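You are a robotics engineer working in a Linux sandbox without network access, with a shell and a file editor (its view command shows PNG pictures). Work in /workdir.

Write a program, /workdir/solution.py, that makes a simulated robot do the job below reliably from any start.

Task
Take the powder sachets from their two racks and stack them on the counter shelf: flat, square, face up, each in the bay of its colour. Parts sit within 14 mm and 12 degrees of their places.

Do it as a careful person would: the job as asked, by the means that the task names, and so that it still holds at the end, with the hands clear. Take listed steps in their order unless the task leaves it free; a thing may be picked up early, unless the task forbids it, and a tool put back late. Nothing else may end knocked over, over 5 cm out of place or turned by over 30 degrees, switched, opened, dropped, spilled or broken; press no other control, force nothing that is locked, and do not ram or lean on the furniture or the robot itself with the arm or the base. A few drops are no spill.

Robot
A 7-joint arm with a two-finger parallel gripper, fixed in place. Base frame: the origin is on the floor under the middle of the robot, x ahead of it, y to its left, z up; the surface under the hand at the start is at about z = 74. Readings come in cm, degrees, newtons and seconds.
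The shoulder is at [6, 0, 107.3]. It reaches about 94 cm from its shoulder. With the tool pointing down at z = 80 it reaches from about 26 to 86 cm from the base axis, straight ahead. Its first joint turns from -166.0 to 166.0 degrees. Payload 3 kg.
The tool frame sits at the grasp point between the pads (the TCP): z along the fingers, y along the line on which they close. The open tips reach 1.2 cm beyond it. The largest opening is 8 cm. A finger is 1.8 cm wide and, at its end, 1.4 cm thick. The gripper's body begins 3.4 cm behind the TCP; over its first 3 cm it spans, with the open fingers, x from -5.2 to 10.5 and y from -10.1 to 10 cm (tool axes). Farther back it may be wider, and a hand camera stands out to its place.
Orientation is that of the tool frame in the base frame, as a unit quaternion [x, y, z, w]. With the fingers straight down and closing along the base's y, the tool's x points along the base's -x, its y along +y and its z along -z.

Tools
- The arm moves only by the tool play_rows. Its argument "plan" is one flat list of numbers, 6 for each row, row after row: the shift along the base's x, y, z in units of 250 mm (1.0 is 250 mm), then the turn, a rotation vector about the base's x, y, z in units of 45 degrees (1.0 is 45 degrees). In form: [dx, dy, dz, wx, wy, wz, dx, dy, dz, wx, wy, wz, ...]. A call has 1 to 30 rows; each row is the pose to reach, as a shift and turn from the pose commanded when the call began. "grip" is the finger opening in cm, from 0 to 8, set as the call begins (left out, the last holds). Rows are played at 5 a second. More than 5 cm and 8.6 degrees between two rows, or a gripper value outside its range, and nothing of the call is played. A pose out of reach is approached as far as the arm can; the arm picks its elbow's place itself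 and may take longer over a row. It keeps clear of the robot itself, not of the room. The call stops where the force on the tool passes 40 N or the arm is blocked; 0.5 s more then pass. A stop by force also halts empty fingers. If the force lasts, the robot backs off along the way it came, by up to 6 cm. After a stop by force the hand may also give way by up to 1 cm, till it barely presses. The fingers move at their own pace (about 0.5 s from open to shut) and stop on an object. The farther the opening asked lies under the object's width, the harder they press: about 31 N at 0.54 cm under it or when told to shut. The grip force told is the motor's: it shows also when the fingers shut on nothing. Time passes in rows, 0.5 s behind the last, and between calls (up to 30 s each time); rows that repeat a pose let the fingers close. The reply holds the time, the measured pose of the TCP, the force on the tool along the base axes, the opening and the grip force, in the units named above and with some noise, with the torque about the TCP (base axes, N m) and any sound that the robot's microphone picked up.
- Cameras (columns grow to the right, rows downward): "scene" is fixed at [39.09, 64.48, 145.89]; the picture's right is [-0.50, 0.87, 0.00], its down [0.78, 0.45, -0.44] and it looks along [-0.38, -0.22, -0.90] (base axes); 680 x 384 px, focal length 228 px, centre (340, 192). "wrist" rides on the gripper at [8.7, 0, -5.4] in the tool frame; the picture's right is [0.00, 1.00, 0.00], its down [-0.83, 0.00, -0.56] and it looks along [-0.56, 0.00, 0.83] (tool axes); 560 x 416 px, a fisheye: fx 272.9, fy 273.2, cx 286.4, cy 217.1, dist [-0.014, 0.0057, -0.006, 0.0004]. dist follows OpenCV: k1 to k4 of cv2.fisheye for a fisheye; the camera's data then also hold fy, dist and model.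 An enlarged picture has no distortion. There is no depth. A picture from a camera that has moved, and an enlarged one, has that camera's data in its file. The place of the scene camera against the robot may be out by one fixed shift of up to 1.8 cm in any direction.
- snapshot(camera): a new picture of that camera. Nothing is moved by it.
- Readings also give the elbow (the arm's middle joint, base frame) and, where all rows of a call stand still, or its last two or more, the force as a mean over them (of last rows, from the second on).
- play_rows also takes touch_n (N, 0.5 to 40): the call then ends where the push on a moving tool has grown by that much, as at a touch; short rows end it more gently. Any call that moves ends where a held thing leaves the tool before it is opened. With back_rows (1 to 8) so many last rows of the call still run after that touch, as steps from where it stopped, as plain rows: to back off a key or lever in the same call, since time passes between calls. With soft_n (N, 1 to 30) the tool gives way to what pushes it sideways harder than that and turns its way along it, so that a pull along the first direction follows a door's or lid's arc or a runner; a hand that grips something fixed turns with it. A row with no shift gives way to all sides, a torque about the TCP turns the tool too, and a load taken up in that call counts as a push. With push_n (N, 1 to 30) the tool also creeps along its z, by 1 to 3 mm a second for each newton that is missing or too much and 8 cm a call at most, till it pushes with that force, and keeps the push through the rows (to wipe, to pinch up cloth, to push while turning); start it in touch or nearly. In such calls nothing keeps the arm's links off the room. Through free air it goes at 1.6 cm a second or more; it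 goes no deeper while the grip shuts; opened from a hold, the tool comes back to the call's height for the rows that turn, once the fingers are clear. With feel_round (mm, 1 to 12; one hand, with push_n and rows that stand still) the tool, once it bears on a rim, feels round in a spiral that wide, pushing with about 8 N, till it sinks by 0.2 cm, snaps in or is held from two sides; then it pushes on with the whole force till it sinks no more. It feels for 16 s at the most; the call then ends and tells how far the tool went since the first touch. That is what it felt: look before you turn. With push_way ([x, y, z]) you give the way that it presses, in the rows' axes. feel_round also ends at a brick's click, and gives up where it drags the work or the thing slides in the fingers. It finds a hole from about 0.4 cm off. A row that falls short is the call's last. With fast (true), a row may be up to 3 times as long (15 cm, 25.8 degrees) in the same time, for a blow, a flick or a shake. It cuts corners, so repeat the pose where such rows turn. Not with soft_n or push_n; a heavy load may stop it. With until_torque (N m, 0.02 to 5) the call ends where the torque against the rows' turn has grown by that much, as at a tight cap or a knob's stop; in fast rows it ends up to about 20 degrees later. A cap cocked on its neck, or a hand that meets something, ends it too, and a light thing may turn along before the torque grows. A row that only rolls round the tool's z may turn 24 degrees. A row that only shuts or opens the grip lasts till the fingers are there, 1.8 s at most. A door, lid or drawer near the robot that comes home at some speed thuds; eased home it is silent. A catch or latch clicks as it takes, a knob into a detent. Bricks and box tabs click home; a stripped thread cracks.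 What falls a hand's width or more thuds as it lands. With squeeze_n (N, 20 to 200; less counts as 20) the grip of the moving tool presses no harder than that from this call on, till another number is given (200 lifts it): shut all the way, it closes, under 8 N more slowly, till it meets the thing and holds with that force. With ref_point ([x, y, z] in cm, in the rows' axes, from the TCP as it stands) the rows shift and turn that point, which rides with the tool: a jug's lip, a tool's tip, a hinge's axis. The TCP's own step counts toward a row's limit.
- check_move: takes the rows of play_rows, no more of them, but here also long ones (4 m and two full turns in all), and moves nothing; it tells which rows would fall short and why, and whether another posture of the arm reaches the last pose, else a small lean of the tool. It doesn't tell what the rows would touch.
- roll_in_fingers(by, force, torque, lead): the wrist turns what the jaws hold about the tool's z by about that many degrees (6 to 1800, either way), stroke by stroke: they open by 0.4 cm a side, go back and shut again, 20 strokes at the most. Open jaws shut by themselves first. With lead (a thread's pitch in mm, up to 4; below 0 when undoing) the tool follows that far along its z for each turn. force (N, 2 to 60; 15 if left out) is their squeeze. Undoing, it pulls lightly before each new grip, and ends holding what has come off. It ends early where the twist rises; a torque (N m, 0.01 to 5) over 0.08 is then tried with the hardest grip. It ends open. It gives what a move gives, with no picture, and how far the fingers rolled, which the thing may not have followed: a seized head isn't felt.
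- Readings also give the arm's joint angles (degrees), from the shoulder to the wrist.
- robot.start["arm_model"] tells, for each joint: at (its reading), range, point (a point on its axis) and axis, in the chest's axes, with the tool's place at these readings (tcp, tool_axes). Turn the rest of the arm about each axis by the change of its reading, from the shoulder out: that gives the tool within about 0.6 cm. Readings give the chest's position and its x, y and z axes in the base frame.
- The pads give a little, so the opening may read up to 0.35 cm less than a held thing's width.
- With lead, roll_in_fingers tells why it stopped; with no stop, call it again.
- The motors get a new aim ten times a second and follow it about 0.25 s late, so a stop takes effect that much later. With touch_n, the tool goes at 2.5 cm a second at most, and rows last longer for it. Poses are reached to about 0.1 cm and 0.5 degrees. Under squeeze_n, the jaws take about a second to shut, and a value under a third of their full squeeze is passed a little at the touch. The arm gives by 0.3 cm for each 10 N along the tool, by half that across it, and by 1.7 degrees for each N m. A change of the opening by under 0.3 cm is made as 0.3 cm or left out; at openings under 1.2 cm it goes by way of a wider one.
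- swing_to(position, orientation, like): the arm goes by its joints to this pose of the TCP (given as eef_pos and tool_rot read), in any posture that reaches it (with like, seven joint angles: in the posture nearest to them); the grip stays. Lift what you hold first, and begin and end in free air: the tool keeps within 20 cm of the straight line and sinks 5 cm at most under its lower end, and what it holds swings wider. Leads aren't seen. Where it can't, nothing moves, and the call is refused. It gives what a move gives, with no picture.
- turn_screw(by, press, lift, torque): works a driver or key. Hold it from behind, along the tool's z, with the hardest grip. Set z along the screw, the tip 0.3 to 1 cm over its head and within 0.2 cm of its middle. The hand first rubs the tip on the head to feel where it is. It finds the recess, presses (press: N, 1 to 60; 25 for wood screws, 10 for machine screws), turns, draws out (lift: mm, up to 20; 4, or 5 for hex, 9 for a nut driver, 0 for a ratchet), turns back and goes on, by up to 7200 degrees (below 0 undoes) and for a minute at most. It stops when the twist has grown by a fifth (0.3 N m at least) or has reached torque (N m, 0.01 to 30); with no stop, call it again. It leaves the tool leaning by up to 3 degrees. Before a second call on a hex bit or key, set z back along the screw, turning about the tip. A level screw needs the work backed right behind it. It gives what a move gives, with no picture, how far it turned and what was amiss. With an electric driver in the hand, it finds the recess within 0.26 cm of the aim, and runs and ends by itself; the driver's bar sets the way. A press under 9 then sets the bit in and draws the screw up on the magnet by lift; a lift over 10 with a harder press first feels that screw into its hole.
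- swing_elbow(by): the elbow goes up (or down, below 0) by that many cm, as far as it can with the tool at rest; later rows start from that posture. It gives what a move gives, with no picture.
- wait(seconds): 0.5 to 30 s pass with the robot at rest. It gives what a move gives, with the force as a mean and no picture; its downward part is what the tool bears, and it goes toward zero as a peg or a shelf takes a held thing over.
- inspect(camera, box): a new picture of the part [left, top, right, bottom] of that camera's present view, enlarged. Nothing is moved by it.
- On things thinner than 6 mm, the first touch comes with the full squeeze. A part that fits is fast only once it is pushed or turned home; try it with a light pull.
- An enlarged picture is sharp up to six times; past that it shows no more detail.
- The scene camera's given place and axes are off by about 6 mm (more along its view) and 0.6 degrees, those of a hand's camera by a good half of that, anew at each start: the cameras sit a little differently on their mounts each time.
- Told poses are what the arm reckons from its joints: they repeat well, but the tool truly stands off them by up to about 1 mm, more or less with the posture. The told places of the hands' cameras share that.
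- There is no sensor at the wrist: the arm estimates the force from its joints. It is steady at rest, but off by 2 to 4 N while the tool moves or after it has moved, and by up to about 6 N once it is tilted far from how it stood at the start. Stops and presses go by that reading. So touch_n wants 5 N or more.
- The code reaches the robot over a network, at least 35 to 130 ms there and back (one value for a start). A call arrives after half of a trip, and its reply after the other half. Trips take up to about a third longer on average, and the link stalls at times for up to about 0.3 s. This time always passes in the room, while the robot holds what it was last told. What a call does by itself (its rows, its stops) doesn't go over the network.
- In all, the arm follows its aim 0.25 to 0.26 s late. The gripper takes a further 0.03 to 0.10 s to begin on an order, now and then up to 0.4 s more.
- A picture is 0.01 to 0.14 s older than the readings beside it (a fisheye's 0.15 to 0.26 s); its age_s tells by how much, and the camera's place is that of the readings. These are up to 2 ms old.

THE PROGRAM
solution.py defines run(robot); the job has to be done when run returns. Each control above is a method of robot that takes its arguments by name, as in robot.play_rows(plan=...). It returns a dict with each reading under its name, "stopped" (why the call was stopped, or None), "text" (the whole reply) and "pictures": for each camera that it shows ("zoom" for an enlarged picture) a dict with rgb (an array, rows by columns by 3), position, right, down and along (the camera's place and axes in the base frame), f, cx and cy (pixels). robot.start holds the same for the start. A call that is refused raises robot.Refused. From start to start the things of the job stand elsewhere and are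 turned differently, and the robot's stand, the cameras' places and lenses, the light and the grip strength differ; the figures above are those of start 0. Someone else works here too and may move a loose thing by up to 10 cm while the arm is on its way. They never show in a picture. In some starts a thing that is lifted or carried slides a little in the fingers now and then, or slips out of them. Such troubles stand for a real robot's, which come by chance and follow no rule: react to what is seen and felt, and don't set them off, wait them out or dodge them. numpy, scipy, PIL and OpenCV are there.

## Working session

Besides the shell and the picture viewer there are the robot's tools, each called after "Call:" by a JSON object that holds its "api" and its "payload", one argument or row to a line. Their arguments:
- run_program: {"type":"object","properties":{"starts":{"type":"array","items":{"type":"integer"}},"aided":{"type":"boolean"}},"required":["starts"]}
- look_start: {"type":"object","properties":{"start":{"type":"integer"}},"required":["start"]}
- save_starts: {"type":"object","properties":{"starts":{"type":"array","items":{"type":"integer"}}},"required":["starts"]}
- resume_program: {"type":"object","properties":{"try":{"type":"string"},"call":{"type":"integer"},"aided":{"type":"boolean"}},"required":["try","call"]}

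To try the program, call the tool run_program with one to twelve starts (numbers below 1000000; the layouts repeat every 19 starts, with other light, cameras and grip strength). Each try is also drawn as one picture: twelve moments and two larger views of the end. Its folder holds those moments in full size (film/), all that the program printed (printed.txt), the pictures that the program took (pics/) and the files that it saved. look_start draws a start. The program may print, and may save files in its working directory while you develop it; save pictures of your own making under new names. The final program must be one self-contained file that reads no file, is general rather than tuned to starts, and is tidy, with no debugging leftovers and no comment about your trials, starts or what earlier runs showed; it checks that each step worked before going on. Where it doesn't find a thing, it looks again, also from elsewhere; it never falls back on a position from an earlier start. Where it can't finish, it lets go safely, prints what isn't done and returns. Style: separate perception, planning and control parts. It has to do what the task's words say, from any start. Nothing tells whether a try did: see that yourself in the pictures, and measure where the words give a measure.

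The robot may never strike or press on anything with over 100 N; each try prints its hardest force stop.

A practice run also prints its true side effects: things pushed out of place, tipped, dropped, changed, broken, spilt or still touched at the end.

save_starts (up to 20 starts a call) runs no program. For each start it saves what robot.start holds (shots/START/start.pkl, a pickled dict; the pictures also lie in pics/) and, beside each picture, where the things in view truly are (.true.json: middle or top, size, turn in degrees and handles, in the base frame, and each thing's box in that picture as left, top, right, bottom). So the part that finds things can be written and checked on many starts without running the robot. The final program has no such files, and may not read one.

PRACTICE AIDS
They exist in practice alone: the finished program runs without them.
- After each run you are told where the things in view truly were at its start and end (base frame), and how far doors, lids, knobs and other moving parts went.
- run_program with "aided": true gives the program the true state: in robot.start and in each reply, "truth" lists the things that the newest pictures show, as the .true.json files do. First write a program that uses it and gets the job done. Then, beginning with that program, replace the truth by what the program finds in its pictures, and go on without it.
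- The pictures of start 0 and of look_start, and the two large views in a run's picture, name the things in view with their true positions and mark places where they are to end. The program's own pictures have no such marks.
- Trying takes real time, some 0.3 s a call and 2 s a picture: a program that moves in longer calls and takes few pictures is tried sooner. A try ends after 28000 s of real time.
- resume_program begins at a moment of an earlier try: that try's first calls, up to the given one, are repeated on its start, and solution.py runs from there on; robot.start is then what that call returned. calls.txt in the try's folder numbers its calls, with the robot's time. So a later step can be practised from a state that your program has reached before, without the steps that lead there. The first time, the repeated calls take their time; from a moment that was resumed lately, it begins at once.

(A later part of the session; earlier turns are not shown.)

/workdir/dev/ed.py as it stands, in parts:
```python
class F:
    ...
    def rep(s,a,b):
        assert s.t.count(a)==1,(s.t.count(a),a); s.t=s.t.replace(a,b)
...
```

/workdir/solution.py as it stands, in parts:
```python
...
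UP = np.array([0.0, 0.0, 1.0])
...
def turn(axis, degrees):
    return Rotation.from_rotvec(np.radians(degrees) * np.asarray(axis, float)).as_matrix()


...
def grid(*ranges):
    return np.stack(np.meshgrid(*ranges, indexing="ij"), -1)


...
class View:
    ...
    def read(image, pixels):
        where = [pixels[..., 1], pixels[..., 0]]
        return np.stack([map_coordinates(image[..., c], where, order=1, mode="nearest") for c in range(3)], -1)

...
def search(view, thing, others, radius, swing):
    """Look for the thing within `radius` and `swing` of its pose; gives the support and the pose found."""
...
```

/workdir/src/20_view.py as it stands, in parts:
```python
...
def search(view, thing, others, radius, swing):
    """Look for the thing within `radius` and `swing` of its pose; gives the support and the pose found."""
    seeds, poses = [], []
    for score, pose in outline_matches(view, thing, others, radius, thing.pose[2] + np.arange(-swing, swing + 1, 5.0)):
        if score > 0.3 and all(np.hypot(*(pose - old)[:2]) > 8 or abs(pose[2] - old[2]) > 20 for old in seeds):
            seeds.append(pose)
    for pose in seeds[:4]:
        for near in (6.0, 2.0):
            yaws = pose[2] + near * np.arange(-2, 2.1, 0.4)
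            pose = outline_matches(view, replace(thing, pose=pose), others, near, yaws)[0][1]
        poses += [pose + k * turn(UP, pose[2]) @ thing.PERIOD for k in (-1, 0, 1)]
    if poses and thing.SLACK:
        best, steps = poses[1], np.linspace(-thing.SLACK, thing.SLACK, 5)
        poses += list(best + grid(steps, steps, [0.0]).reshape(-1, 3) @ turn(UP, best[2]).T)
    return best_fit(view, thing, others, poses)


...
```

```bash
cd /workdir; python3 - <<'E'
import glob,re,numpy as np
out={}
for p in sorted(glob.glob('/workdir/runs/0[5-8]*/out.txt')):
    t=open(p).read()
    if '== transfer' not in t or 'calibrate' not in t: continue
    i=t.index('== transfer'); s=int(re.search(r'start(\d+)',p)[1])
    a=[float(x) for x in re.findall(r'best_fit the \w+ rack ([\d.]+)',t[:i])]
    b=[float(x) for x in re.findall(r'best_fit the \w+ rack ([\d.]+)',t[i:])]
    if a and b: out[s]=(min(a),len(a),min(b))
print(' '.join(f'{s}:{v[0]:.2f}/{v[1]}/{v[2]:.2f}' for s,v in sorted(out.items())))
E
cat > /tmp/e.py <<'E'
exec(open('dev/ed.py').read())
with F('20') as f:
    f.rep('''        best, steps = poses[1], np.linspace(-thing.SLACK, thing.SLACK, 5)
        poses += list(best + grid(steps, steps, [0.0]).reshape(-1, 3) @ turn(UP, best[2]).T)
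''','''        likeliest, steps = poses[1], np.linspace(-thing.SLACK, thing.SLACK, 5)
        poses += list(likeliest + grid(steps, steps, [0.0]).reshape(-1, 3) @ turn(UP, likeliest[2]).T)
''')
E
python3 /tmp/e.py; dev/build.sh final; awk 'length>120' solution.py | wc -l; python3 -m pyflakes solution.py 2>&1 | head; python3 -c "import ast;ast.parse(open('solution.py').read())"; grep -n "open(\|pickle\|truth\|spy" solution.py; sed -n 330,520p src/60_job.py
```

```text
1:0.77/9/0.84 2:0.72/7/0.70 3:0.71/6/0.69 5:0.73/6/0.66 8:0.67/7/0.63 9:0.67/9/0.69 11:0.77/6/0.72 12:0.65/7/0.63 14:0.69/6/0.69 31:0.64/7/0.67 32:0.70/7/0.65 33:0.63/7/0.62 34:0.69/6/0.60 35:0.67/7/0.66 36:0.71/7/0.72 37:0.68/6/0.56 38:0.70/7/0.68 39:0.67/8/0.59 40:0.66/7/0.68 41:0.65/6/0.64 42:0.66/6/0.64 44:0.75/6/0.70 45:0.72/6/0.67 46:0.79/7/0.72 47:0.66/8/0.62 48:0.75/6/0.74 49:0.72/6/0.62 50:0.79/7/0.76 51:0.73/6/0.75 52:0.73/7/0.64 53:0.67/7/0.69 54:0.69/6/0.64
0
python3.13: No module named pyflakes
                break
            if not left:
                raise Setback("a sachet juts out of it")
            self.nudge(bay, 3, jut)
        if not self.square_up(bay):
            raise Setback("its top sachet is not seen to lie flat and face up")

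    def check_stacks(self):
        for bay, colour in enumerate(self.shelf.colours):
            if self.shelf.counts[bay]:
                self.perform(f"the {colour} stack", self.check_stack, bay)

    def in_order(self, bay):
        if not self.arm.swing(over_bay(self.shelf, bay, SWING + 2)):
            return False
        return self.see_top(bay) is not None if self.shelf.counts[bay] else floor_bare(self.arm.look(), self.shelf, bay)

    # ---- after a fall

    def lift_stray(self, hold):
        """Shut on a stray's edge, gently till it has turned into line; lift it, and turn the hand upright."""
        arm = self.arm
        arm.grip(0, squeeze_n=20)
        high = ENTRY + hold.span - hold.depth + abs(hold.offset) / 2
        lifted = arm.rise(high, step=0.6) or arm.rise(high, step=0.6)
        arm.grip(0, squeeze_n=200)
        if not lifted or not arm.holds():
            raise Setback("it did not come up")
        arm.move(upright(arm.tool), spin=6.0)
        return replace(hold, depth=min(hold.depth, np.interp(arm.gap, (0.3, 1.1, 1.15), (-1.2, 0.3, PINCH))))

    def pinch_up(self, pinch):
        if not self.reach_down(pinch.place, pinch.opening):
            self.arm.move(backed_off(self.arm.tool), step=1.0)
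            raise Setback("the fingers met something on their way to it")
        return self.lift_stray(pinch.hold)

    def drag(self, path, wedged=False):
        """Press the fingertips lightly on a stray, firmly at first if it is wedged, and take it along."""
        arm, first = self.arm, path[0]
        near = self.reach_down(backed_off(first, 1.0), DRAG_OPENING)
        if wedged and not near:
            near = arm.move(backed_off(first, 0.5), step=0.2, touch_n=15)
        touched = not near or not arm.move(backed_off(first, -0.9), step=0.1, touch_n=5)
        error = arm.tool.origin - first.origin
        if not touched or np.linalg.norm(error) > 1.5:
            raise Setback("the fingertips did not come down on it")
        arm.move(*(place.shifted(error) for place in path[1:]), step=0.3, spin=1.5, push_n=5)

    def scoop_up(self, scoop):
        if not self.reach_down(scoop.first, WIDE_OPENING):
            self.arm.move(scoop.first, step=0.1, touch_n=12)
        if self.arm.tool.origin[2] > scoop.first.origin[2] + 0.25:
            raise Setback("the finger did not get down beside it")
        self.arm.move(*scoop.raising, step=0.8)
        return self.lift_stray(scoop.hold)

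    def take_up(self, stray, colour, tried):
        """Take up a stray as its place allows; gives the hold on it, or None if it was only dragged."""
        kinematics, relief = self.arm.kinematics, self.survey.relief_round(stray.origin)
        for rack in self.survey.racks:
            if found := in_slot(rack, stray, colour):
                slot, rack.slots[slot] = found
                return self.attempt(self.take, self.let_go, rack, slot)
        stray = settled(stray, relief)
        if pinch := plan_pinch(stray, relief, kinematics, tried):
            tried.append(pinch.place)
            return self.pinch_up(pinch)
        if np.hypot(*self.shoved[:2]) > SHOVE:
            raise Lost("it fell and can't be got at without pushing the shelf out of its place")
        if path := plan_drag(stray, relief, kinematics, self.shelf.pose[2]):
            return self.drag(path)
        if path := plan_pull(stray, relief, kinematics, self.shelf):
            return self.drag(path, wedged=True)
        if plan := plan_scoop(stray, relief, kinematics, self.shelf):
            scoop, path = plan
            return self.drag(path) if path else self.scoop_up(scoop)
        raise Lost("it fell and lies where the fingers can't get at it")

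    def make_good(self, bay):
        """Bring a fallen sachet onto its stack; after each step toward that, look at what it has done."""
        tried, home = [], self.shelf.pose - self.shoved
        for left in reversed(range(RESCUES)):
            self.let_go()
            spot = self.arm.tool.origin
            grown = self.survey.stack_grown(bay)
            self.shoved = self.shelf.pose - home
            if grown and self.count_in(bay):
                return
            if not left:
                raise Lost("it fell and could not be taken up again")
            with suppress(Setback):
                if hold := self.take_up(self.survey.seek(bay, spot), self.shelf.colours[bay], tried):
                    self.lay(bay, hold)

    # ---- the whole

    def lay(self, bay, hold):
        """Lay the held sachet on its stack; False if it fell, or had to be set down where the hand was."""
        try:
            laying = self.attempt(self.stand, self.lift_clear, bay, hold)
        except Setback:
            self.arm.move(at_height(self.arm.tool, RACK_TOP), step=0.5, touch_n=8)
            return False
        if laying:
            self.tip_over(laying)
        return laying is not None

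    def rescue(self, bay):
        """Make good a fall, and look at what that has done to the stacks."""
        try:
            self.make_good(bay)
        except Lost:
            self.lost.append((bay, self.arm.tool))
            self.closed = {other for other in range(BAYS) if not self.in_order(other)}
            raise
        self.closed = {other for other in self.closed if not self.in_order(other)}
        self.check_stacks()

    def transfer(self, rack, slot, bay):
        hold = self.attempt(self.take, self.let_go, rack, slot)
        if not (hold and self.lay(bay, hold) and self.count_in(bay)):
            self.rescue(bay)

    def perform(self, task, step, *arguments):
        """Do a step; if it fails, let go, note that and leave the way free for the next."""
        self.setbacks.pop(task, None)
        try:
            step(*arguments)
        except (Setback, Lost) as setback:
            self.setbacks[task] = setback
            self.let_go()

    def empty_racks(self):
        """Bring the sachets to their bays: the shortest ways first, so that the long ones lead over high stacks."""
        shelf = self.shelf
        ways = [(rack, slot, shelf.colours.index(rack.slots[slot].colour))
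                for rack in self.survey.racks for slot in reversed(rack.known())]
        for rack, slot, bay in sorted(ways, key=lambda way: -way[0].side * shelf.bay_y(way[2])):
            if bay not in self.closed:
                task = f"the {shelf.colours[bay]} sachet from slot {slot + 1} of {rack}"
                self.perform(task, self.transfer, rack, slot, bay)

    def gather_lost(self):
        """Try again at the sachets that were left lying, since emptied racks give the hand more room."""
        lost, self.lost = self.lost, []
        for bay, place in lost:
            known = sum(self.shelf.counts) + sum(len(rack.filled()) for rack in self.survey.racks)
            if known < SACHETS and self.arm.swing(place):
                self.perform(f"a fallen {self.shelf.colours[bay]} sachet", self.rescue, bay)

    def recount_stack(self, bay):
        """Count a stack's top sachet in anew, by its height; if that falls short, one has slipped down beside it."""
        self.arm.swing(over_bay(self.shelf, bay, SWING + 2))
        self.shelf.counts[bay] -= 1
        self.make_good(bay)

    def work(self):
        survey = self.survey
        survey.find_shelf()
        for side in (1, -1):
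            self.perform(f"the sachets on the {SIDES[side]}", survey.find_rack, side)
        for _ in range(ROUNDS):
            if any(rack.filled() for rack in survey.racks):
                self.empty_racks()
                for rack in survey.racks:
                    survey.recount(rack)
            self.gather_lost()
        for bay, colour in enumerate(self.shelf.colours):
            if self.shelf.counts[bay] and bay not in self.closed:
                self.perform(f"one of the {colour} sachets", self.recount_stack, bay)
        for rack in survey.racks:
            if rack.drawn > 1.5:
                self.perform(f"pushing back {rack}", self.attempt, self.return_rack, self.let_go, rack)
        self.check_stacks()

    def report(self):
        racks, stacked = self.survey.racks, sum(self.shelf.counts) if self.shelf else 0
        missing = stacked < SACHETS
        lines = [f"{task}: {why}" for task, why in self.setbacks.items() if missing or not isinstance(why, Lost)]
        lines += [f"{len(rack.filled())} sachets are left in {rack}" for rack in racks if rack.filled()]
        return "\n".join(f"Not done: {line}" for line in lines) or f"Done: {stacked} sachets are stacked."


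def run(robot):
    job = Job(robot)
    job.perform("the job", job.work)
    job.arm.rise(PARK)
    print(job.report())
```

Call:
{"api": "run_program", "payload": {
  "starts": [43,55,56,57,58,59,60,61,62,63,64,65],
  "aided": false
}}

```text
start 43: the program ran to its end; ended at 780 s after 453 calls; force stops 0; side effects: none; picture: runs/084_start43/film.png
truly, at the start (base frame, cm): washing powder sachet middle [20.2, 61.3, 79.3], turned 0.0 degrees; washing powder sachet middle [22.5, 63.9, 79.3], turned 0.0 degrees; washing powder sachet middle [24.9, 66.5, 79.3], turned 0.0 degrees; washing powder sachet middle [27.3, 69.0, 79.3], turned 0.0 degrees; washing powder sachet middle [29.7, 71.6, 79.3], turned 0.0 degrees; washing powder sachet middle [32.1, 74.1, 79.3], turned 0.0 degrees; washing powder sachet middle [34.5, 76.7, 79.3], turned 0.0 degrees; washing powder sachet middle [36.9, 79.3, 79.3], turned 0.0 degrees; washing powder sachet middle [39.3, 81.8, 79.3], turned 0.0 degrees; washing powder sachet middle [58.9, 13.1, 79.3], turned 0.0 degrees; washing powder sachet middle [61.2, 15.7, 79.3], turned 0.0 degrees; washing powder sachet middle [63.6, 18.3, 79.3], turned 0.0 degrees; washing powder sachet middle [65.9, 20.9, 79.3], turned 0.0 degrees; washing powder sachet middle [68.2, 23.5, 79.3], turned 0.0 degrees; washing powder sachet middle [70.6, 26.1, 79.3], turned 0.0 degrees; washing powder sachet middle [72.9, 28.7, 79.3], turned 0.0 degrees
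truly, at the end (base frame, cm): washing powder sachet middle [38.9, 55.6, 78.4], turned 134.0 degrees; washing powder sachet middle [47.1, 46.7, 78.4], turned 134.0 degrees; washing powder sachet middle [56.8, 37.4, 82.7], turned -45.0 degrees; washing powder sachet middle [47.1, 46.7, 76.9], turned 135.0 degrees; washing powder sachet middle [38.6, 55.2, 77.0], turned 135.0 degrees; washing powder sachet middle [56.6, 37.4, 81.3], turned -45.0 degrees; washing powder sachet middle [57.0, 37.7, 79.8], turned -46.0 degrees; washing powder sachet middle [47.5, 46.7, 75.5], turned 135.0 degrees; washing powder sachet middle [56.8, 37.4, 78.4], turned -45.0 degrees; washing powder sachet middle [38.4, 55.1, 82.8], turned 135.0 degrees; washing powder sachet middle [47.2, 46.9, 82.7], turned 135.0 degrees; washing powder sachet middle [39.2, 55.5, 81.3], turned 135.0 degrees; washing powder sachet middle [56.9, 37.7, 77.0], turned -45.0 degrees; washing powder sachet middle [47.3, 46.7, 81.3], turned 135.0 degrees; washing powder sachet middle [56.6, 37.8, 75.5], turned -45.0 degrees; washing powder sachet middle [47.8, 47.4, 79.8], turned 135.0 degrees
Done: 18 sachets are stacked.

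start 55: the program ran to its end; ended at 731 s after 433 calls; force stops 0; side effects: none; picture: runs/084_start55/film.png
truly, at the start (base frame, cm): washing powder sachet middle [5.5, 50.5, 79.3], turned -45.0 degrees; washing powder sachet middle [8.5, 52.3, 79.3], turned -45.0 degrees; washing powder sachet middle [11.5, 54.1, 79.3], turned -45.0 degrees; washing powder sachet middle [14.5, 55.9, 79.3], turned -45.0 degrees; washing powder sachet middle [17.5, 57.7, 79.3], turned -45.0 degrees; washing powder sachet middle [20.5, 59.5, 79.3], turned -45.0 degrees; washing powder sachet middle [23.5, 61.3, 79.3], turned -45.0 degrees; washing powder sachet middle [26.5, 63.1, 79.3], turned -45.0 degrees; washing powder sachet middle [29.5, 64.9, 79.3], turned -45.0 degrees; washing powder sachet middle [53.0, 3.8, 79.3], turned 0.0 degrees; washing powder sachet middle [55.8, 5.9, 79.3], turned 0.0 degrees; washing powder sachet middle [58.5, 8.0, 79.3], turned 0.0 degrees; washing powder sachet middle [61.3, 10.2, 79.3], turned 0.0 degrees; washing powder sachet middle [64.1, 12.3, 79.3], turned 0.0 degrees; washing powder sachet middle [66.9, 14.4, 79.3], turned 0.0 degrees; washing powder sachet middle [69.7, 16.5, 79.3], turned 0.0 degrees
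truly, at the end (base frame, cm): washing powder sachet middle [31.7, 41.0, 78.4], turned 135.0 degrees; washing powder sachet middle [39.9, 32.5, 78.4], turned 135.0 degrees; washing powder sachet middle [49.6, 23.2, 82.7], turned -44.0 degrees; washing powder sachet middle [40.7, 33.2, 76.9], turned 135.0 degrees; washing powder sachet middle [49.7, 23.4, 81.3], turned -45.0 degrees; washing powder sachet middle [49.4, 23.0, 79.8], turned -45.0 degrees; washing powder sachet middle [40.6, 32.7, 75.5], turned 135.0 degrees; washing powder sachet middle [49.5, 23.2, 78.4], turned -45.0 degrees; washing powder sachet middle [32.0, 41.0, 82.7], turned -46.0 degrees; washing powder sachet middle [40.4, 33.0, 82.7], turned 135.0 degrees; washing powder sachet middle [32.6, 40.1, 81.3], turned -45.0 degrees; washing powder sachet middle [40.4, 32.8, 81.3], turned 135.0 degrees; washing powder sachet middle [40.5, 33.1, 79.8], turned 135.0 degrees; washing powder sachet middle [32.1, 41.7, 79.8], turned 133.0 degrees; counter shelf middle [40.8, 32.3, 79.5], turned -45.0 degrees; slotted sachet rack middle [64.1, 12.3, 76.7], turned -52.0 degrees
Done: 18 sachets are stacked.

start 56: the program ran to its end; ended at 782 s after 454 calls; force stops 0; side effects: none; picture: runs/084_start56/film.png
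truly, at the start (base frame, cm): washing powder sachet middle [18.8, 54.2, 79.3], turned 0.0 degrees; washing powder sachet middle [21.3, 56.7, 79.3], turned 0.0 degrees; washing powder sachet middle [23.7, 59.2, 79.3], turned 0.0 degrees; washing powder sachet middle [26.2, 61.7, 79.3], turned 0.0 degrees; washing powder sachet middle [28.7, 64.2, 79.3], turned 0.0 degrees; washing powder sachet middle [31.1, 66.7, 79.3], turned 0.0 degrees; washing powder sachet middle [33.6, 69.2, 79.3], turned 0.0 degrees; washing powder sachet middle [36.0, 71.7, 79.3], turned 0.0 degrees; washing powder sachet middle [38.5, 74.2, 79.3], turned 0.0 degrees; washing powder sachet middle [61.4, 5.3, 79.3], turned 0.0 degrees; washing powder sachet middle [63.8, 7.8, 79.3], turned 0.0 degrees; washing powder sachet middle [66.3, 10.3, 79.3], turned 0.0 degrees; washing powder sachet middle [68.8, 12.7, 79.3], turned 0.0 degrees; washing powder sachet middle [71.2, 15.2, 79.3], turned 0.0 degrees; washing powder sachet middle [73.7, 17.7, 79.3], turned 0.0 degrees; washing powder sachet middle [76.2, 20.2, 79.3], turned 0.0 degrees
truly, at the end (base frame, cm): washing powder sachet middle [35.4, 44.9, 78.4], turned 136.0 degrees; washing powder sachet middle [43.9, 36.6, 78.4], turned 135.0 degrees; washing powder sachet middle [53.3, 26.7, 82.7], turned -45.0 degrees; washing powder sachet middle [43.7, 36.1, 76.9], turned 135.0 degrees; washing powder sachet middle [53.1, 27.1, 81.3], turned -45.0 degrees; washing powder sachet middle [53.3, 26.8, 79.8], turned -45.0 degrees; washing powder sachet middle [44.1, 36.3, 75.5], turned 135.0 degrees; washing powder sachet middle [52.9, 26.5, 78.4], turned -45.0 degrees; washing powder sachet middle [35.5, 45.1, 82.8], turned 135.0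 degrees; washing powder sachet middle [43.7, 36.3, 82.7], turned 135.0 degrees; washing powder sachet middle [35.8, 45.2, 81.3], turned 135.0 degrees; washing powder sachet middle [53.4, 27.1, 76.9], turned -45.0 degrees; washing powder sachet middle [44.0, 36.3, 81.3], turned 135.0 degrees; washing powder sachet middle [44.4, 37.0, 79.8], turned 135.0 degrees; washing powder sachet middle [35.9, 45.5, 79.9], turned 135.0 degrees; counter shelf middle [44.3, 35.9, 79.5], turned -45.0 degrees
Done: 18 sachets are stacked.

start 57: the program ran to its end; ended at 960 s after 539 calls; force stops 0; side effects: none; picture: runs/084_start57/film.png
truly, at the start (base frame, cm): washing powder sachet middle [22.4, 51.4, 79.3], turned 135.0 degrees; washing powder sachet middle [24.9, 53.8, 79.3], turned 135.0 degrees; washing powder sachet middle [27.4, 56.3, 79.3], turned 135.0 degrees; washing powder sachet middle [30.0, 58.7, 79.3], turned 135.0 degrees; washing powder sachet middle [32.5, 61.1, 79.3], turned 135.0 degrees; washing powder sachet middle [35.0, 63.6, 79.3], turned 135.0 degrees; washing powder sachet middle [37.5, 66.0, 79.3], turned 135.0 degrees; washing powder sachet middle [40.0, 68.4, 79.3], turned 135.0 degrees; washing powder sachet middle [42.5, 70.9, 79.3], turned 135.0 degrees; washing powder sachet middle [62.6, 5.5, 79.3], turned 0.0 degrees; washing powder sachet middle [65.3, 7.8, 79.3], turned 0.0 degrees; washing powder sachet middle [67.9, 10.1, 79.3], turned 0.0 degrees; washing powder sachet middle [70.6, 12.4, 79.3], turned 0.0 degrees; washing powder sachet middle [73.2, 14.7, 79.3], turned 0.0 degrees; washing powder sachet middle [75.9, 16.9, 79.3], turned 0.0 degrees; washing powder sachet middle [78.5, 19.2, 79.3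], turned 0.0 degrees
truly, at the end (base frame, cm): washing powder sachet middle [39.0, 41.1, 78.4], turned 135.0 degrees; washing powder sachet middle [47.4, 33.1, 78.4], turned 135.0 degrees; washing powder sachet middle [57.0, 23.3, 82.7], turned -45.0 degrees; washing powder sachet middle [40.2, 41.0, 76.9], turned 136.0 degrees; washing powder sachet middle [56.9, 23.5, 81.3], turned -45.0 degrees; washing powder sachet middle [47.4, 33.1, 75.5], turned 135.0 degrees; washing powder sachet middle [56.9, 23.4, 78.4], turned -45.0 degrees; washing powder sachet middle [39.0, 41.2, 82.7], turned 135.0 degrees; washing powder sachet middle [47.6, 33.2, 81.3], turned 135.0 degrees; washing powder sachet middle [39.1, 41.5, 81.3], turned 135.0 degrees; washing powder sachet middle [51.7, 29.1, 79.6], turned -136.0 degrees; washing powder sachet middle [47.8, 33.4, 79.9], turned 135.0 degrees; washing powder sachet middle [39.4, 41.1, 79.8], turned 135.0 degrees; counter shelf middle [47.9, 32.3, 79.5], turned -45.0 degrees; slotted sachet rack middle [74.1, 15.3, 76.7], turned -48.0 degrees; leaflet middle [73.1, 56.6, 87.3], turned -42.0 degrees
Not done: one of the purple sachets: it fell and lies where the fingers can't get at it

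start 58: the program ran to its end; ended at 772 s after 444 calls; force stops 0; side effects: none; picture: runs/084_start58/film.png
truly, at the start (base frame, cm): washing powder sachet middle [0.5, 47.7, 79.3], turned -45.0 degrees; washing powder sachet middle [2.9, 50.3, 79.3], turned -45.0 degrees; washing powder sachet middle [5.3, 52.8, 79.3], turned -45.0 degrees; washing powder sachet middle [7.7, 55.3, 79.3], turned -45.0 degrees; washing powder sachet middle [10.1, 57.8, 79.3], turned -45.0 degrees; washing powder sachet middle [12.6, 60.4, 79.3], turned -45.0 degrees; washing powder sachet middle [15.0, 62.9, 79.3], turned -45.0 degrees; washing powder sachet middle [17.4, 65.4, 79.3], turned -45.0 degrees; washing powder sachet middle [19.8, 67.9, 79.3], turned -45.0 degrees; washing powder sachet middle [53.3, 12.8, 79.3], turned 0.0 degrees; washing powder sachet middle [55.6, 15.4, 79.3], turned 0.0 degrees; washing powder sachet middle [57.9, 18.0, 79.3], turned 0.0 degrees; washing powder sachet middle [60.3, 20.6, 79.3], turned 0.0 degrees; washing powder sachet middle [62.6, 23.2, 79.3], turned 0.0 degrees; washing powder sachet middle [64.9, 25.8, 79.3], turned 0.0 degrees; washing powder sachet middle [67.3, 28.4, 79.3], turned 0.0 degrees
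truly, at the end (base frame, cm): washing powder sachet middle [24.8, 48.6, 78.4], turned 135.0 degrees; washing powder sachet middle [33.1, 39.7, 78.4], turned 133.0 degrees; washing powder sachet middle [42.8, 30.4, 82.7], turned -45.0 degrees; washing powder sachet middle [33.0, 39.5, 76.9], turned 135.0 degrees; washing powder sachet middle [24.8, 48.4, 77.0], turned 135.0 degrees; washing powder sachet middle [42.5, 30.4, 81.3], turned -45.0 degrees; washing powder sachet middle [24.7, 48.2, 75.5], turned 135.0 degrees; washing powder sachet middle [42.2, 30.8, 79.8], turned -46.0 degrees; washing powder sachet middle [33.5, 39.5, 75.5], turned 135.0 degrees; washing powder sachet middle [24.7, 48.4, 82.7], turned 135.0 degrees; washing powder sachet middle [33.2, 39.7, 82.7], turned 135.0 degrees; washing powder sachet middle [24.9, 48.5, 81.3], turned 135.0 degrees; washing powder sachet middle [42.6, 30.8, 76.9], turned -45.0 degrees; washing powder sachet middle [33.3, 39.9, 81.3], turned 135.0 degrees; washing powder sachet middle [42.3, 31.0, 75.5], turned -45.0 degrees; washing powder sachet middle [33.7, 40.2, 79.8], turned 136.0 degrees
Done: 18 sachets are stacked.

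start 59: the program ran to its end; ended at 791 s after 455 calls; force stops 0; side effects: none; picture: runs/084_start59/film.png
truly, at the start (base frame, cm): washing powder sachet middle [14.2, 49.4, 79.3], turned -45.0 degrees; washing powder sachet middle [17.1, 51.4, 79.3], turned -45.0 degrees; washing powder sachet middle [20.0, 53.4, 79.3], turned -45.0 degrees; washing powder sachet middle [22.8, 55.4, 79.3], turned -45.0 degrees; washing powder sachet middle [25.7, 57.4, 79.3], turned -45.0 degrees; washing powder sachet middle [28.6, 59.4, 79.3], turned -45.0 degrees; washing powder sachet middle [31.4, 61.4, 79.3], turned -45.0 degrees; washing powder sachet middle [34.3, 63.4, 79.3], turned -45.0 degrees; washing powder sachet middle [37.2, 65.4, 79.3], turned -45.0 degrees; washing powder sachet middle [64.4, 0.6, 79.3], turned 0.0 degrees; washing powder sachet middle [66.7, 3.3, 79.3], turned 0.0 degrees; washing powder sachet middle [68.9, 5.9, 79.3], turned 0.0 degrees; washing powder sachet middle [71.2, 8.6, 79.3], turned 0.0 degrees; washing powder sachet middle [73.5, 11.3, 79.3], turned 0.0 degrees; washing powder sachet middle [75.7, 13.9, 79.3], turned 0.0 degrees; washing powder sachet middle [78.0, 16.6, 79.3], turned 0.0 degrees
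truly, at the end (base frame, cm): washing powder sachet middle [39.1, 41.7, 78.4], turned 134.0 degrees; washing powder sachet middle [46.9, 32.5, 78.4], turned 134.0 degrees; washing powder sachet middle [56.3, 23.0, 82.7], turned -44.0 degrees; washing powder sachet middle [47.6, 33.1, 76.9], turned 135.0 degrees; washing powder sachet middle [56.8, 23.4, 81.3], turned -45.0 degrees; washing powder sachet middle [39.1, 41.3, 75.5], turned 135.0 degrees; washing powder sachet middle [56.8, 23.5, 79.8], turned -45.0 degrees; washing powder sachet middle [47.6, 32.8, 75.5], turned 135.0 degrees; washing powder sachet middle [56.4, 23.0, 78.4], turned -45.0 degrees; washing powder sachet middle [38.5, 41.1, 82.7], turned 135.0 degrees; washing powder sachet middle [47.3, 32.7, 82.7], turned 135.0 degrees; washing powder sachet middle [38.7, 41.1, 81.3], turned 135.0 degrees; washing powder sachet middle [47.2, 32.7, 81.3], turned 135.0 degrees; washing powder sachet middle [47.7, 33.2, 79.8], turned 134.0 degrees; washing powder sachet middle [39.4, 41.9, 79.8], turned 135.0 degrees; counter shelf middle [47.8, 32.4, 79.5], turned -45.0 degrees
Done: 18 sachets are stacked.

start 60: the program ran to its end; ended at 738 s after 430 calls; force stops 0; side effects: none; picture: runs/084_start60/film.png
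truly, at the start (base frame, cm): washing powder sachet middle [4.7, 50.7, 79.3], turned 135.0 degrees; washing powder sachet middle [6.4, 53.7, 79.3], turned 135.0 degrees; washing powder sachet middle [8.2, 56.7, 79.3], turned 135.0 degrees; washing powder sachet middle [9.9, 59.8, 79.3], turned 135.0 degrees; washing powder sachet middle [11.7, 62.8, 79.3], turned 135.0 degrees; washing powder sachet middle [13.4, 65.9, 79.3], turned 135.0 degrees; washing powder sachet middle [15.1, 68.9, 79.3], turned 135.0 degrees; washing powder sachet middle [16.9, 71.9, 79.3], turned 135.0 degrees; washing powder sachet middle [18.6, 75.0, 79.3], turned 135.0 degrees; washing powder sachet middle [48.8, 3.2, 79.3], turned 135.0 degrees; washing powder sachet middle [51.1, 5.8, 79.3], turned 135.0 degrees; washing powder sachet middle [53.4, 8.4, 79.3], turned 135.0 degrees; washing powder sachet middle [55.7, 11.0, 79.3], turned 135.0 degrees; washing powder sachet middle [58.1, 13.6, 79.3], turned 135.0 degrees; washing powder sachet middle [60.4, 16.2, 79.3], turned 135.0 degrees; washing powder sachet middle [62.7, 18.8, 79.3], turned 135.0 degrees
truly, at the end (base frame, cm): washing powder sachet middle [24.5, 48.2, 78.4], turned 135.0 degrees; washing powder sachet middle [33.2, 40.0, 78.4], turned 135.0 degrees; washing powder sachet middle [42.6, 30.4, 82.7], turned -45.0 degrees; washing powder sachet middle [33.2, 40.0, 77.0], turned 135.0 degrees; washing powder sachet middle [25.0, 48.6, 77.0], turned 135.0 degrees; washing powder sachet middle [43.0, 30.8, 81.3], turned -45.0 degrees; washing powder sachet middle [24.7, 48.3, 75.5], turned 135.0 degrees; washing powder sachet middle [42.7, 30.3, 79.8], turned -45.0 degrees; washing powder sachet middle [33.4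, 39.9, 75.5], turned 135.0 degrees; washing powder sachet middle [42.5, 30.2, 78.4], turned -45.0 degrees; washing powder sachet middle [24.8, 48.1, 82.7], turned 135.0 degrees; washing powder sachet middle [33.6, 39.9, 82.8], turned 135.0 degrees; washing powder sachet middle [24.3, 48.0, 81.3], turned 133.0 degrees; washing powder sachet middle [42.6, 30.4, 76.9], turned -45.0 degrees; washing powder sachet middle [33.4, 39.5, 81.3], turned 135.0 degrees; washing powder sachet middle [42.3, 30.4, 75.5], turned -45.0 degrees
Done: 18 sachets are stacked.

start 61: the program ran to its end; ended at 905 s after 514 calls; force stops 0; side effects: none; picture: runs/084_start61/film.png
truly, at the start (base frame, cm): washing powder sachet middle [35.9, 40.2, 79.3], turned -90.0 degrees; washing powder sachet middle [39.4, 39.7, 79.3], turned -90.0 degrees; washing powder sachet middle [42.8, 39.3, 79.3], turned -90.0 degrees; washing powder sachet middle [46.3, 38.9, 79.3], turned -90.0 degrees; washing powder sachet middle [49.8, 38.5, 79.3], turned -90.0 degrees; washing powder sachet middle [53.3, 38.0, 79.3], turned -90.0 degrees; washing powder sachet middle [56.7, 37.6, 79.3], turned -90.0 degrees; washing powder sachet middle [60.2, 37.2, 79.3], turned -90.0 degrees; washing powder sachet middle [63.7, 36.7, 79.3], turned -90.0 degrees; washing powder sachet middle [37.6, -25.3, 79.3], turned 0.0 degrees; washing powder sachet middle [41.0, -26.2, 79.3], turned 0.0 degrees; washing powder sachet middle [44.4, -27.1, 79.3], turned 0.0 degrees; washing powder sachet middle [47.7, -28.0, 79.3], turned 0.0 degrees; washing powder sachet middle [51.1, -28.9, 79.3], turned 0.0 degrees; washing powder sachet middle [54.5, -29.8, 79.3], turned 0.0 degrees;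 washing powder sachet middle [57.9, -30.7, 79.3], turned 0.0 degrees
truly, at the end (base frame, cm): washing powder sachet middle [51.5, 16.7, 78.4], turned 89.0 degrees; washing powder sachet middle [51.6, 4.5, 78.4], turned 91.0 degrees; washing powder sachet middle [51.4, -7.2, 81.3], turned 90.0 degrees; washing powder sachet middle [52.0, 3.1, 77.0], turned 90.0 degrees; washing powder sachet middle [51.2, 16.7, 77.0], turned 90.0 degrees; washing powder sachet middle [51.8, -7.1, 79.9], turned 90.0 degrees; washing powder sachet middle [51.8, 16.6, 75.5], turned 90.0 degrees; washing powder sachet middle [51.8, -7.2, 78.4], turned 90.0 degrees; washing powder sachet middle [51.5, 4.5, 75.5], turned 89.0 degrees; washing powder sachet middle [51.4, -13.0, 79.6], turned -176.0 degrees; washing powder sachet middle [51.4, 16.8, 82.8], turned 90.0 degrees; washing powder sachet middle [51.4, 3.9, 82.8], turned -90.0 degrees; washing powder sachet middle [51.9, 16.5, 81.3], turned 89.0 degrees; washing powder sachet middle [51.3, -7.1, 77.0], turned 90.0 degrees; washing powder sachet middle [51.6, 3.4, 81.3], turned -89.0 degrees; washing powder sachet middle [51.1, -7.4, 75.5], turned -90.0 degrees
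Not done: one of the green sachets: it fell and was not found again

start 62: the program ran to its end; ended at 765 s after 456 calls; force stops 0; side effects: none; picture: runs/084_start62/film.png
truly, at the start (base frame, cm): washing powder sachet middle [20.2, 61.3, 79.3], turned 0.0 degrees; washing powder sachet middle [22.5, 63.9, 79.3], turned 0.0 degrees; washing powder sachet middle [24.9, 66.5, 79.3], turned 0.0 degrees; washing powder sachet middle [27.3, 69.0, 79.3], turned 0.0 degrees; washing powder sachet middle [29.7, 71.6, 79.3], turned 0.0 degrees; washing powder sachet middle [32.1, 74.1, 79.3], turned 0.0 degrees; washing powder sachet middle [34.5, 76.7, 79.3], turned 0.0 degrees; washing powder sachet middle [36.9, 79.3, 79.3], turned 0.0 degrees; washing powder sachet middle [39.3, 81.8, 79.3], turned 0.0 degrees; washing powder sachet middle [58.9, 13.1, 79.3], turned 0.0 degrees; washing powder sachet middle [61.2, 15.7, 79.3], turned 0.0 degrees; washing powder sachet middle [63.6, 18.3, 79.3], turned 0.0 degrees; washing powder sachet middle [65.9, 20.9, 79.3], turned 0.0 degrees; washing powder sachet middle [68.2, 23.5, 79.3], turned 0.0 degrees; washing powder sachet middle [70.6, 26.1, 79.3], turned 0.0 degrees; washing powder sachet middle [72.9, 28.7, 79.3], turned 0.0 degrees
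truly, at the end (base frame, cm): washing powder sachet middle [38.8, 55.5, 78.4], turned 135.0 degrees; washing powder sachet middle [47.7, 46.9, 78.4], turned 135.0 degrees; washing powder sachet middle [56.8, 37.5, 82.7], turned -45.0 degrees; washing powder sachet middle [48.1, 45.9, 77.0], turned 135.0 degrees; washing powder sachet middle [38.9, 55.3, 77.0], turned 135.0 degrees; washing powder sachet middle [56.9, 37.6, 81.3], turned -45.0 degrees; washing powder sachet middle [38.9, 55.3, 75.5], turned 135.0 degrees; washing powder sachet middle [56.5, 37.8, 79.8], turned -45.0 degrees; washing powder sachet middle [56.6, 37.4, 78.4], turned -45.0 degrees; washing powder sachet middle [38.8, 55.5, 82.8], turned 135.0 degrees; washing powder sachet middle [47.0, 46.8, 82.7], turned 135.0 degrees; washing powder sachet middle [39.0, 55.4, 81.3], turned 135.0 degrees; washing powder sachet middle [55.9, 38.3, 77.0], turned -45.0 degrees; washing powder sachet middle [47.3, 46.8, 81.3], turned 135.0 degrees; washing powder sachet middle [56.4, 38.0, 75.5], turned -45.0 degrees; washing powder sachet middle [48.7, 46.8, 79.8], turned 135.0 degrees
Done: 18 sachets are stacked.

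start 63: the program ran to its end; ended at 712 s after 430 calls; force stops 0; side effects: none; picture: runs/084_start63/film.png
truly, at the start (base frame, cm): washing powder sachet middle [14.2, 42.7, 79.3], turned 0.0 degrees; washing powder sachet middle [16.6, 45.2, 79.3], turned 0.0 degrees; washing powder sachet middle [19.0, 47.7, 79.3], turned 0.0 degrees; washing powder sachet middle [21.4, 50.2, 79.3], turned 0.0 degrees; washing powder sachet middle [23.9, 52.8, 79.3], turned 0.0 degrees; washing powder sachet middle [26.3, 55.3, 79.3], turned 0.0 degrees; washing powder sachet middle [28.7, 57.8, 79.3], turned 0.0 degrees; washing powder sachet middle [31.1, 60.4, 79.3], turned 0.0 degrees; washing powder sachet middle [33.5, 62.9, 79.3], turned 0.0 degrees; washing powder sachet middle [57.2, -6.1, 79.3], turned 0.0 degrees; washing powder sachet middle [59.9, -3.9, 79.3], turned 0.0 degrees; washing powder sachet middle [62.5, -1.6, 79.3], turned 0.0 degrees; washing powder sachet middle [65.2, 0.6, 79.3], turned 0.0 degrees; washing powder sachet middle [67.9, 2.9, 79.3], turned 0.0 degrees; washing powder sachet middle [70.6, 5.2, 79.3], turned 0.0 degrees; washing powder sachet middle [73.2, 7.4, 79.3], turned 0.0 degrees
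truly, at the end (base frame, cm): washing powder sachet middle [35.7, 37.9, 78.4], turned 136.0 degrees; washing powder sachet middle [43.8, 29.2, 78.4], turned 134.0 degrees; washing powder sachet middle [52.8, 19.6, 82.8], turned -43.0 degrees; washing powder sachet middle [43.6, 29.0, 77.0], turned 135.0 degrees; washing powder sachet middle [35.5, 37.8, 77.0], turned 134.0 degrees; washing powder sachet middle [52.9, 20.6, 81.3], turned -47.0 degrees; washing powder sachet middle [35.4, 37.7, 75.5], turned 135.0 degrees; washing powder sachet middle [52.8, 19.4, 79.9], turned -45.0 degrees; washing powder sachet middle [44.0, 29.1, 75.5], turned 135.0 degrees; washing powder sachet middle [52.9, 19.4, 78.4], turned -45.0 degrees; washing powder sachet middle [35.0, 37.3, 82.8], turned 135.0 degrees; washing powder sachet middle [43.8, 29.2, 82.7], turned 135.0 degrees; washing powder sachet middle [35.3, 37.6, 81.3], turned 135.0 degrees; washing powder sachet middle [43.5, 28.9, 81.3], turned 134.0 degrees; washing powder sachet middle [44.5, 29.7, 79.8], turned 135.0 degrees; washing powder sachet middle [35.8, 38.2, 79.9], turned 135.0 degrees
Done: 18 sachets are stacked.

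start 64: the program ran to its end; ended at 947 s after 538 calls; force stops 0; side effects: none; picture: runs/084_start64/film.png
truly, at the start (base frame, cm): washing powder sachet middle [15.8, 55.8, 79.3], turned 0.0 degrees; washing powder sachet middle [18.7, 57.8, 79.3], turned 0.0 degrees; washing powder sachet middle [21.5, 59.8, 79.3], turned 0.0 degrees; washing powder sachet middle [24.4, 61.8, 79.3], turned 0.0 degrees; washing powder sachet middle [27.3, 63.8, 79.3], turned 0.0 degrees; washing powder sachet middle [30.2, 65.7, 79.3], turned 0.0 degrees; washing powder sachet middle [33.0, 67.7, 79.3], turned 0.0 degrees; washing powder sachet middle [35.9, 69.7, 79.3], turned 0.0 degrees; washing powder sachet middle [38.8, 71.7, 79.3], turned 0.0 degrees; washing powder sachet middle [68.1, 14.2, 79.3], turned 0.0 degrees; washing powder sachet middle [70.7, 16.5, 79.3], turned 0.0 degrees; washing powder sachet middle [73.3, 18.9, 79.3], turned 0.0 degrees; washing powder sachet middle [75.9, 21.2, 79.3], turned 0.0 degrees; washing powder sachet middle [78.5, 23.6, 79.3], turned 0.0 degrees; washing powder sachet middle [81.1, 25.9, 79.3], turned 0.0 degrees; washing powder sachet middle [83.7, 28.3, 79.3], turned 0.0 degrees
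truly, at the end (base frame, cm): washing powder sachet middle [38.8, 48.3, 78.4], turned 134.0 degrees; washing powder sachet middle [47.5, 39.7, 78.4], turned 135.0 degrees; washing powder sachet middle [56.6, 30.3, 82.7], turned -45.0 degrees; washing powder sachet middle [48.5, 39.3, 77.0], turned 135.0 degrees; washing powder sachet middle [57.1, 30.7, 81.3], turned -45.0 degrees; washing powder sachet middle [38.8, 48.1, 75.5], turned 135.0 degrees; washing powder sachet middle [56.7, 30.4, 79.8], turned -45.0 degrees; washing powder sachet middle [56.2, 30.6, 78.4], turned -46.0 degrees; washing powder sachet middle [38.9, 48.4, 82.8], turned 135.0 degrees; washing powder sachet middle [47.4, 40.1, 82.7], turned 135.0 degrees; washing powder sachet middle [38.9, 48.4, 81.3], turned 135.0 degrees; washing powder sachet middle [56.6, 31.2, 77.0], turned -47.0 degrees; washing powder sachet middle [47.6, 39.9, 81.3], turned 135.0 degrees; washing powder sachet middle [48.0, 40.3, 79.8], turned 135.0 degrees; washing powder sachet middle [39.5, 48.8, 79.9], turned 135.0 degrees; counter shelf middle [47.9, 39.4, 79.5], turned -45.0 degrees
Done: 18 sachets are stacked.

start 65: the program ran to its end; ended at 725 s after 433 calls; force stops 0; side effects: none; picture: runs/084_start65/film.png
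truly, at the start (base frame, cm): washing powder sachet middle [4.6, 53.6, 79.3], turned 0.0 degrees; washing powder sachet middle [7.3, 55.9, 79.3], turned 0.0 degrees; washing powder sachet middle [9.9, 58.2, 79.3], turned 0.0 degrees; washing powder sachet middle [12.6, 60.4, 79.3], turned 0.0 degrees; washing powder sachet middle [15.3, 62.7, 79.3], turned 0.0 degrees; washing powder sachet middle [17.9, 65.0, 79.3], turned 0.0 degrees; washing powder sachet middle [20.6, 67.3, 79.3], turned 0.0 degrees; washing powder sachet middle [23.2, 69.5, 79.3], turned 0.0 degrees; washing powder sachet middle [25.9, 71.8, 79.3], turned 0.0 degrees; washing powder sachet middle [54.1, 2.5, 79.3], turned 0.0 degrees; washing powder sachet middle [56.4, 5.2, 79.3], turned 0.0 degrees; washing powder sachet middle [58.6, 7.9, 79.3], turned 0.0 degrees; washing powder sachet middle [60.8, 10.6, 79.3], turned 0.0 degrees; washing powder sachet middle [63.0, 13.4, 79.3], turned 0.0 degrees; washing powder sachet middle [65.3, 16.1, 79.3], turned 0.0 degrees; washing powder sachet middle [67.5, 18.8, 79.3], turned 0.0 degrees
truly, at the end (base frame, cm): washing powder sachet middle [31.6, 48.4, 78.4], turned 135.0 degrees; washing powder sachet middle [40.1, 39.8, 78.4], turned 135.0 degrees; washing powder sachet middle [49.4, 29.9, 82.7], turned -45.0 degrees; washing powder sachet middle [40.8, 40.2, 76.9], turned 135.0 degrees; washing powder sachet middle [50.0, 30.7, 81.3], turned -45.0 degrees; washing powder sachet middle [49.2, 29.9, 79.8], turned -45.0 degrees; washing powder sachet middle [40.7, 39.5, 75.5], turned 134.0 degrees; washing powder sachet middle [49.5, 30.4, 78.4], turned -45.0 degrees; washing powder sachet middle [32.6, 47.1, 82.8], turned 137.0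 degrees; washing powder sachet middle [40.3, 40.0, 82.7], turned 135.0 degrees; washing powder sachet middle [31.9, 47.9, 81.3], turned 135.0 degrees; washing powder sachet middle [49.7, 30.5, 76.9], turned -45.0 degrees; washing powder sachet middle [40.5, 39.3, 81.3], turned 135.0 degrees; washing powder sachet middle [49.4, 30.6, 75.5], turned -45.0 degrees; washing powder sachet middle [33.3, 47.8, 79.9], turned 136.0 degrees; counter shelf middle [40.8, 39.4, 79.5], turned -45.0 degrees
Done: 18 sachets are stacked.
```

```bash
cd /workdir; for s in 57 61; do echo == $s; head -c 600 runs/084_start$s/calls.txt; echo; grep -n -i "left the tool\|thud\|sound" runs/084_start$s/calls.txt | cut -c1-200 | head; done; ls runs/084_start57/pics | wc -l; grep -n "class Laying" -A75 src/40_plan.py
```

```text
== 57
1 1.4 s swing_to
2 2.2 s play_rows
3 2.3 s snapshot
4 6.9 s swing_to
5 7.8 s play_rows
6 7.9 s snapshot
7 11.0 s swing_to
8 11.8 s play_rows
9 11.9 s snapshot
10 17.2 s swing_to
11 18.1 s play_rows
12 18.2 s snapshot
13 21.1 s swing_to
14 21.9 s play_rows
15 22.1 s snapshot
16 29.2 s swing_to
17 30.1 s play_rows
18 30.2 s snapshot
19 32.2 s swing_to
20 33.0 s play_rows
21 33.1 s snapshot
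22 35.4 s swing_to
23 36.2 s play_rows
24 36.3 s snapshot
25 40.4 s swing_to
26 41.2 s play_rows
27 41.3 s snapshot
28 43.5 s swing_to
29 44.4 s play_rows
30 44.5 s snapshot
31 46.8 s swing_to
32 47.6 s play_r
== 61
1 1.6 s swing_to
2 2.5 s play_rows
3 2.6 s snapshot
4 7.0 s swing_to
5 7.8 s play_rows
6 7.9 s snapshot
7 11.0 s swing_to
8 11.8 s play_rows
9 11.9 s snapshot
10 17.2 s swing_to
11 18.0 s play_rows
12 18.1 s snapshot
13 21.0 s swing_to
14 21.8 s play_rows
15 21.9 s snapshot
16 28.7 s swing_to
17 29.5 s play_rows
18 29.6 s snapshot
19 31.9 s swing_to
20 32.9 s play_rows
21 33.0 s snapshot
22 34.7 s swing_to
23 35.6 s play_rows
24 35.7 s snapshot
25 37.3 s swing_to
26 38.1 s play_rows
27 38.2 s snapshot
28 41.6 s swing_to
29 42.4 s play_rows
30 42.5 s snapshot
31 44.8 s swing_to
32 45.6 s play_r
272
125:class Laying:
126-    """Places of the tool that stand a sachet by a wall of its bay and let it sink over, face up.
127-
128-    Held by a long edge it stands by the divider where the stack leaves no gap, and in an empty bay by the one on
129-    the `side` that it comes from, so that its back leads; held by a short edge, by the back wall.
130-    `bay` has its y the way it sinks.
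131-    """
132-
133-    def __init__(self, shelf, bay, hold, side):
134-        if hold.span == WIDTH:
135-            yaw = 180 if (shelf.tops[bay][1] if shelf.counts[bay] else side) > 0 else 0
136-            self.wall, self.foot, self.skew = BAY_WIDE, FOOT + hold.doubt / 2, 0
137-        else:
138-            yaw, self.wall, self.foot, self.skew = 90, BAY_DEEP, SHORT_FOOT, SKEW
139-        above = over_bay(shelf, bay, 0, yaw + (180 if hold.face > 0 else 0))
140-        self.hold, self.upright, self.level = hold, above.axes, shelf.level(bay)
141-        self.bay = Frame(above.to_base((-hold.offset, 0, 0)), turn(UP, shelf.pose[2] + yaw))
142-
143-    def standing(self, lift=0.0):
144-        """The tool with the leaning sachet's lower edge `lift` above the stack; the higher, the wider of the wall."""
145-        sin, cos, reach = np.sin(np.radians(LEAN)), np.cos(np.radians(LEAN)), self.hold.span - self.hold.depth
146-        y = self.foot - self.wall + reach * sin + np.clip(0.2 * (lift - 0.5), 0, 0.6)
147-        z = max(self.level + THICK / 2 * sin + reach * cos + lift, LOWEST)
148-        skew = turn(UP, np.interp(lift, (0, 3.5), (0, self.skew)))
149-        return Frame(self.bay.to_base((0, y, z)), turn(self.bay.axes[:, 0], -LEAN) @ skew @ self.upright)
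150-
151-    def entry(self):
152-        return at_height(self.standing(WIDTH), ENTRY + self.hold.span - self.hold.depth)
153-
154-    def propping(self, slope, opening):
155-        """The upright tool as one finger bears the sachet's top edge, as low as the palm may go."""
156-        span = self.hold.span - THICK
157-        pad = HEEL - self.wall + span * np.cos(np.radians(slope)) + THICK / 2
158-        tip = max(self.level + span * np.sin(np.radians(slope)), BACK_TOP + 0.4 - PALM - TIP)
159-        return Frame(self.bay.to_base((0, pad - opening / 2, tip + TIP)), self.upright)
160-
161-    def released(self):
162-        """The tool once its finger has left the sachet."""
163-        return self.propping(30, LAY_OPENING).shifted(0.5 * (self.bay.axes[:, 1] + UP))
164-
165-
166-def plan_carry(shelf, tool, entry):
167-    """The way to a bay, low over the rack and the row of bays: into the lane, then turning, then along it."""
168-    frame, turned = Frame.on_table(shelf.pose), upright(entry).axes
169-    (_, first, _), (_, last, height) = frame.to_local([tool.origin, entry.origin])
170-    inside = np.clip(first, -BAY_PITCH, BAY_PITCH)
171-    legs = ((first + np.clip(inside - first, -3, 3), tool.axes), (inside, turned), (last, turned))
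172-    return [Frame(frame.to_base((LANE, y, height + CARRY - ENTRY)), axes) for y, axes in legs] + [entry]
173-
174-
175-def needs_nudge(pose):
176-    """Whether a sachet at this pose in its bay is askew, or too far toward the front, where no wall holds it."""
177-    return pose[0] < -0.75 or abs(wrap(2 * pose[2]) / 2) > 7
178-
179-
180-def on_its_stack(shelf, bay, stray):
181-    """Whether a stray lies face up on the bay's stack, a nudge at most from its place."""
182-    x, y, z = Frame.on_table(shelf.pose).to_local(stray.origin)
183-    placed = abs(x) < 2.8 and abs(y - shelf.bay_y(bay)) < 2.5 and abs(z - shelf.level(bay)) < 2.3
184-    square = angle_of(abs(stray.axes[:, 0] @ heading(shelf.pose[2]))) < 15
185-    return placed and square and slope_of(stray) < 12 and stray.axes[2, 2] > 0
186-
187-
188-def settled(stray, relief):
189-    """A stray that is seen to lie nearly level on something, laid exactly so."""
190-    level = upright(stray)
191-    gap = np.percentile(relief.clearance(level.to_base(sachet_print()[0])), 15) - THICK / 2
192-    return level.shifted(-gap * UP) if slope_of(stray) < 9 and abs(gap) < 0.6 else stray
193-
194-
195-def in_slot(rack, stray, colour):
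196-    """The empty slot into which a stray has dropped and how it stands there, or None."""
197-    frame = Frame.on_table(rack.pose)
198-    (x, y, z), facing = frame.to_local(stray.origin), frame.axes[:, 0] @ stray.axes[:, 2]
199-    slot = int(np.clip(np.rint(x / PITCH + (SLOTS - 1) / 2), 0, SLOTS - 1))
200-    sunk = abs(x - rack.slot_x(slot)) < 1.2 and abs(y) < 4.5 and z < RACK_TOP + 1.0 and abs(stray.axes[2, 0]) < 0.2
```

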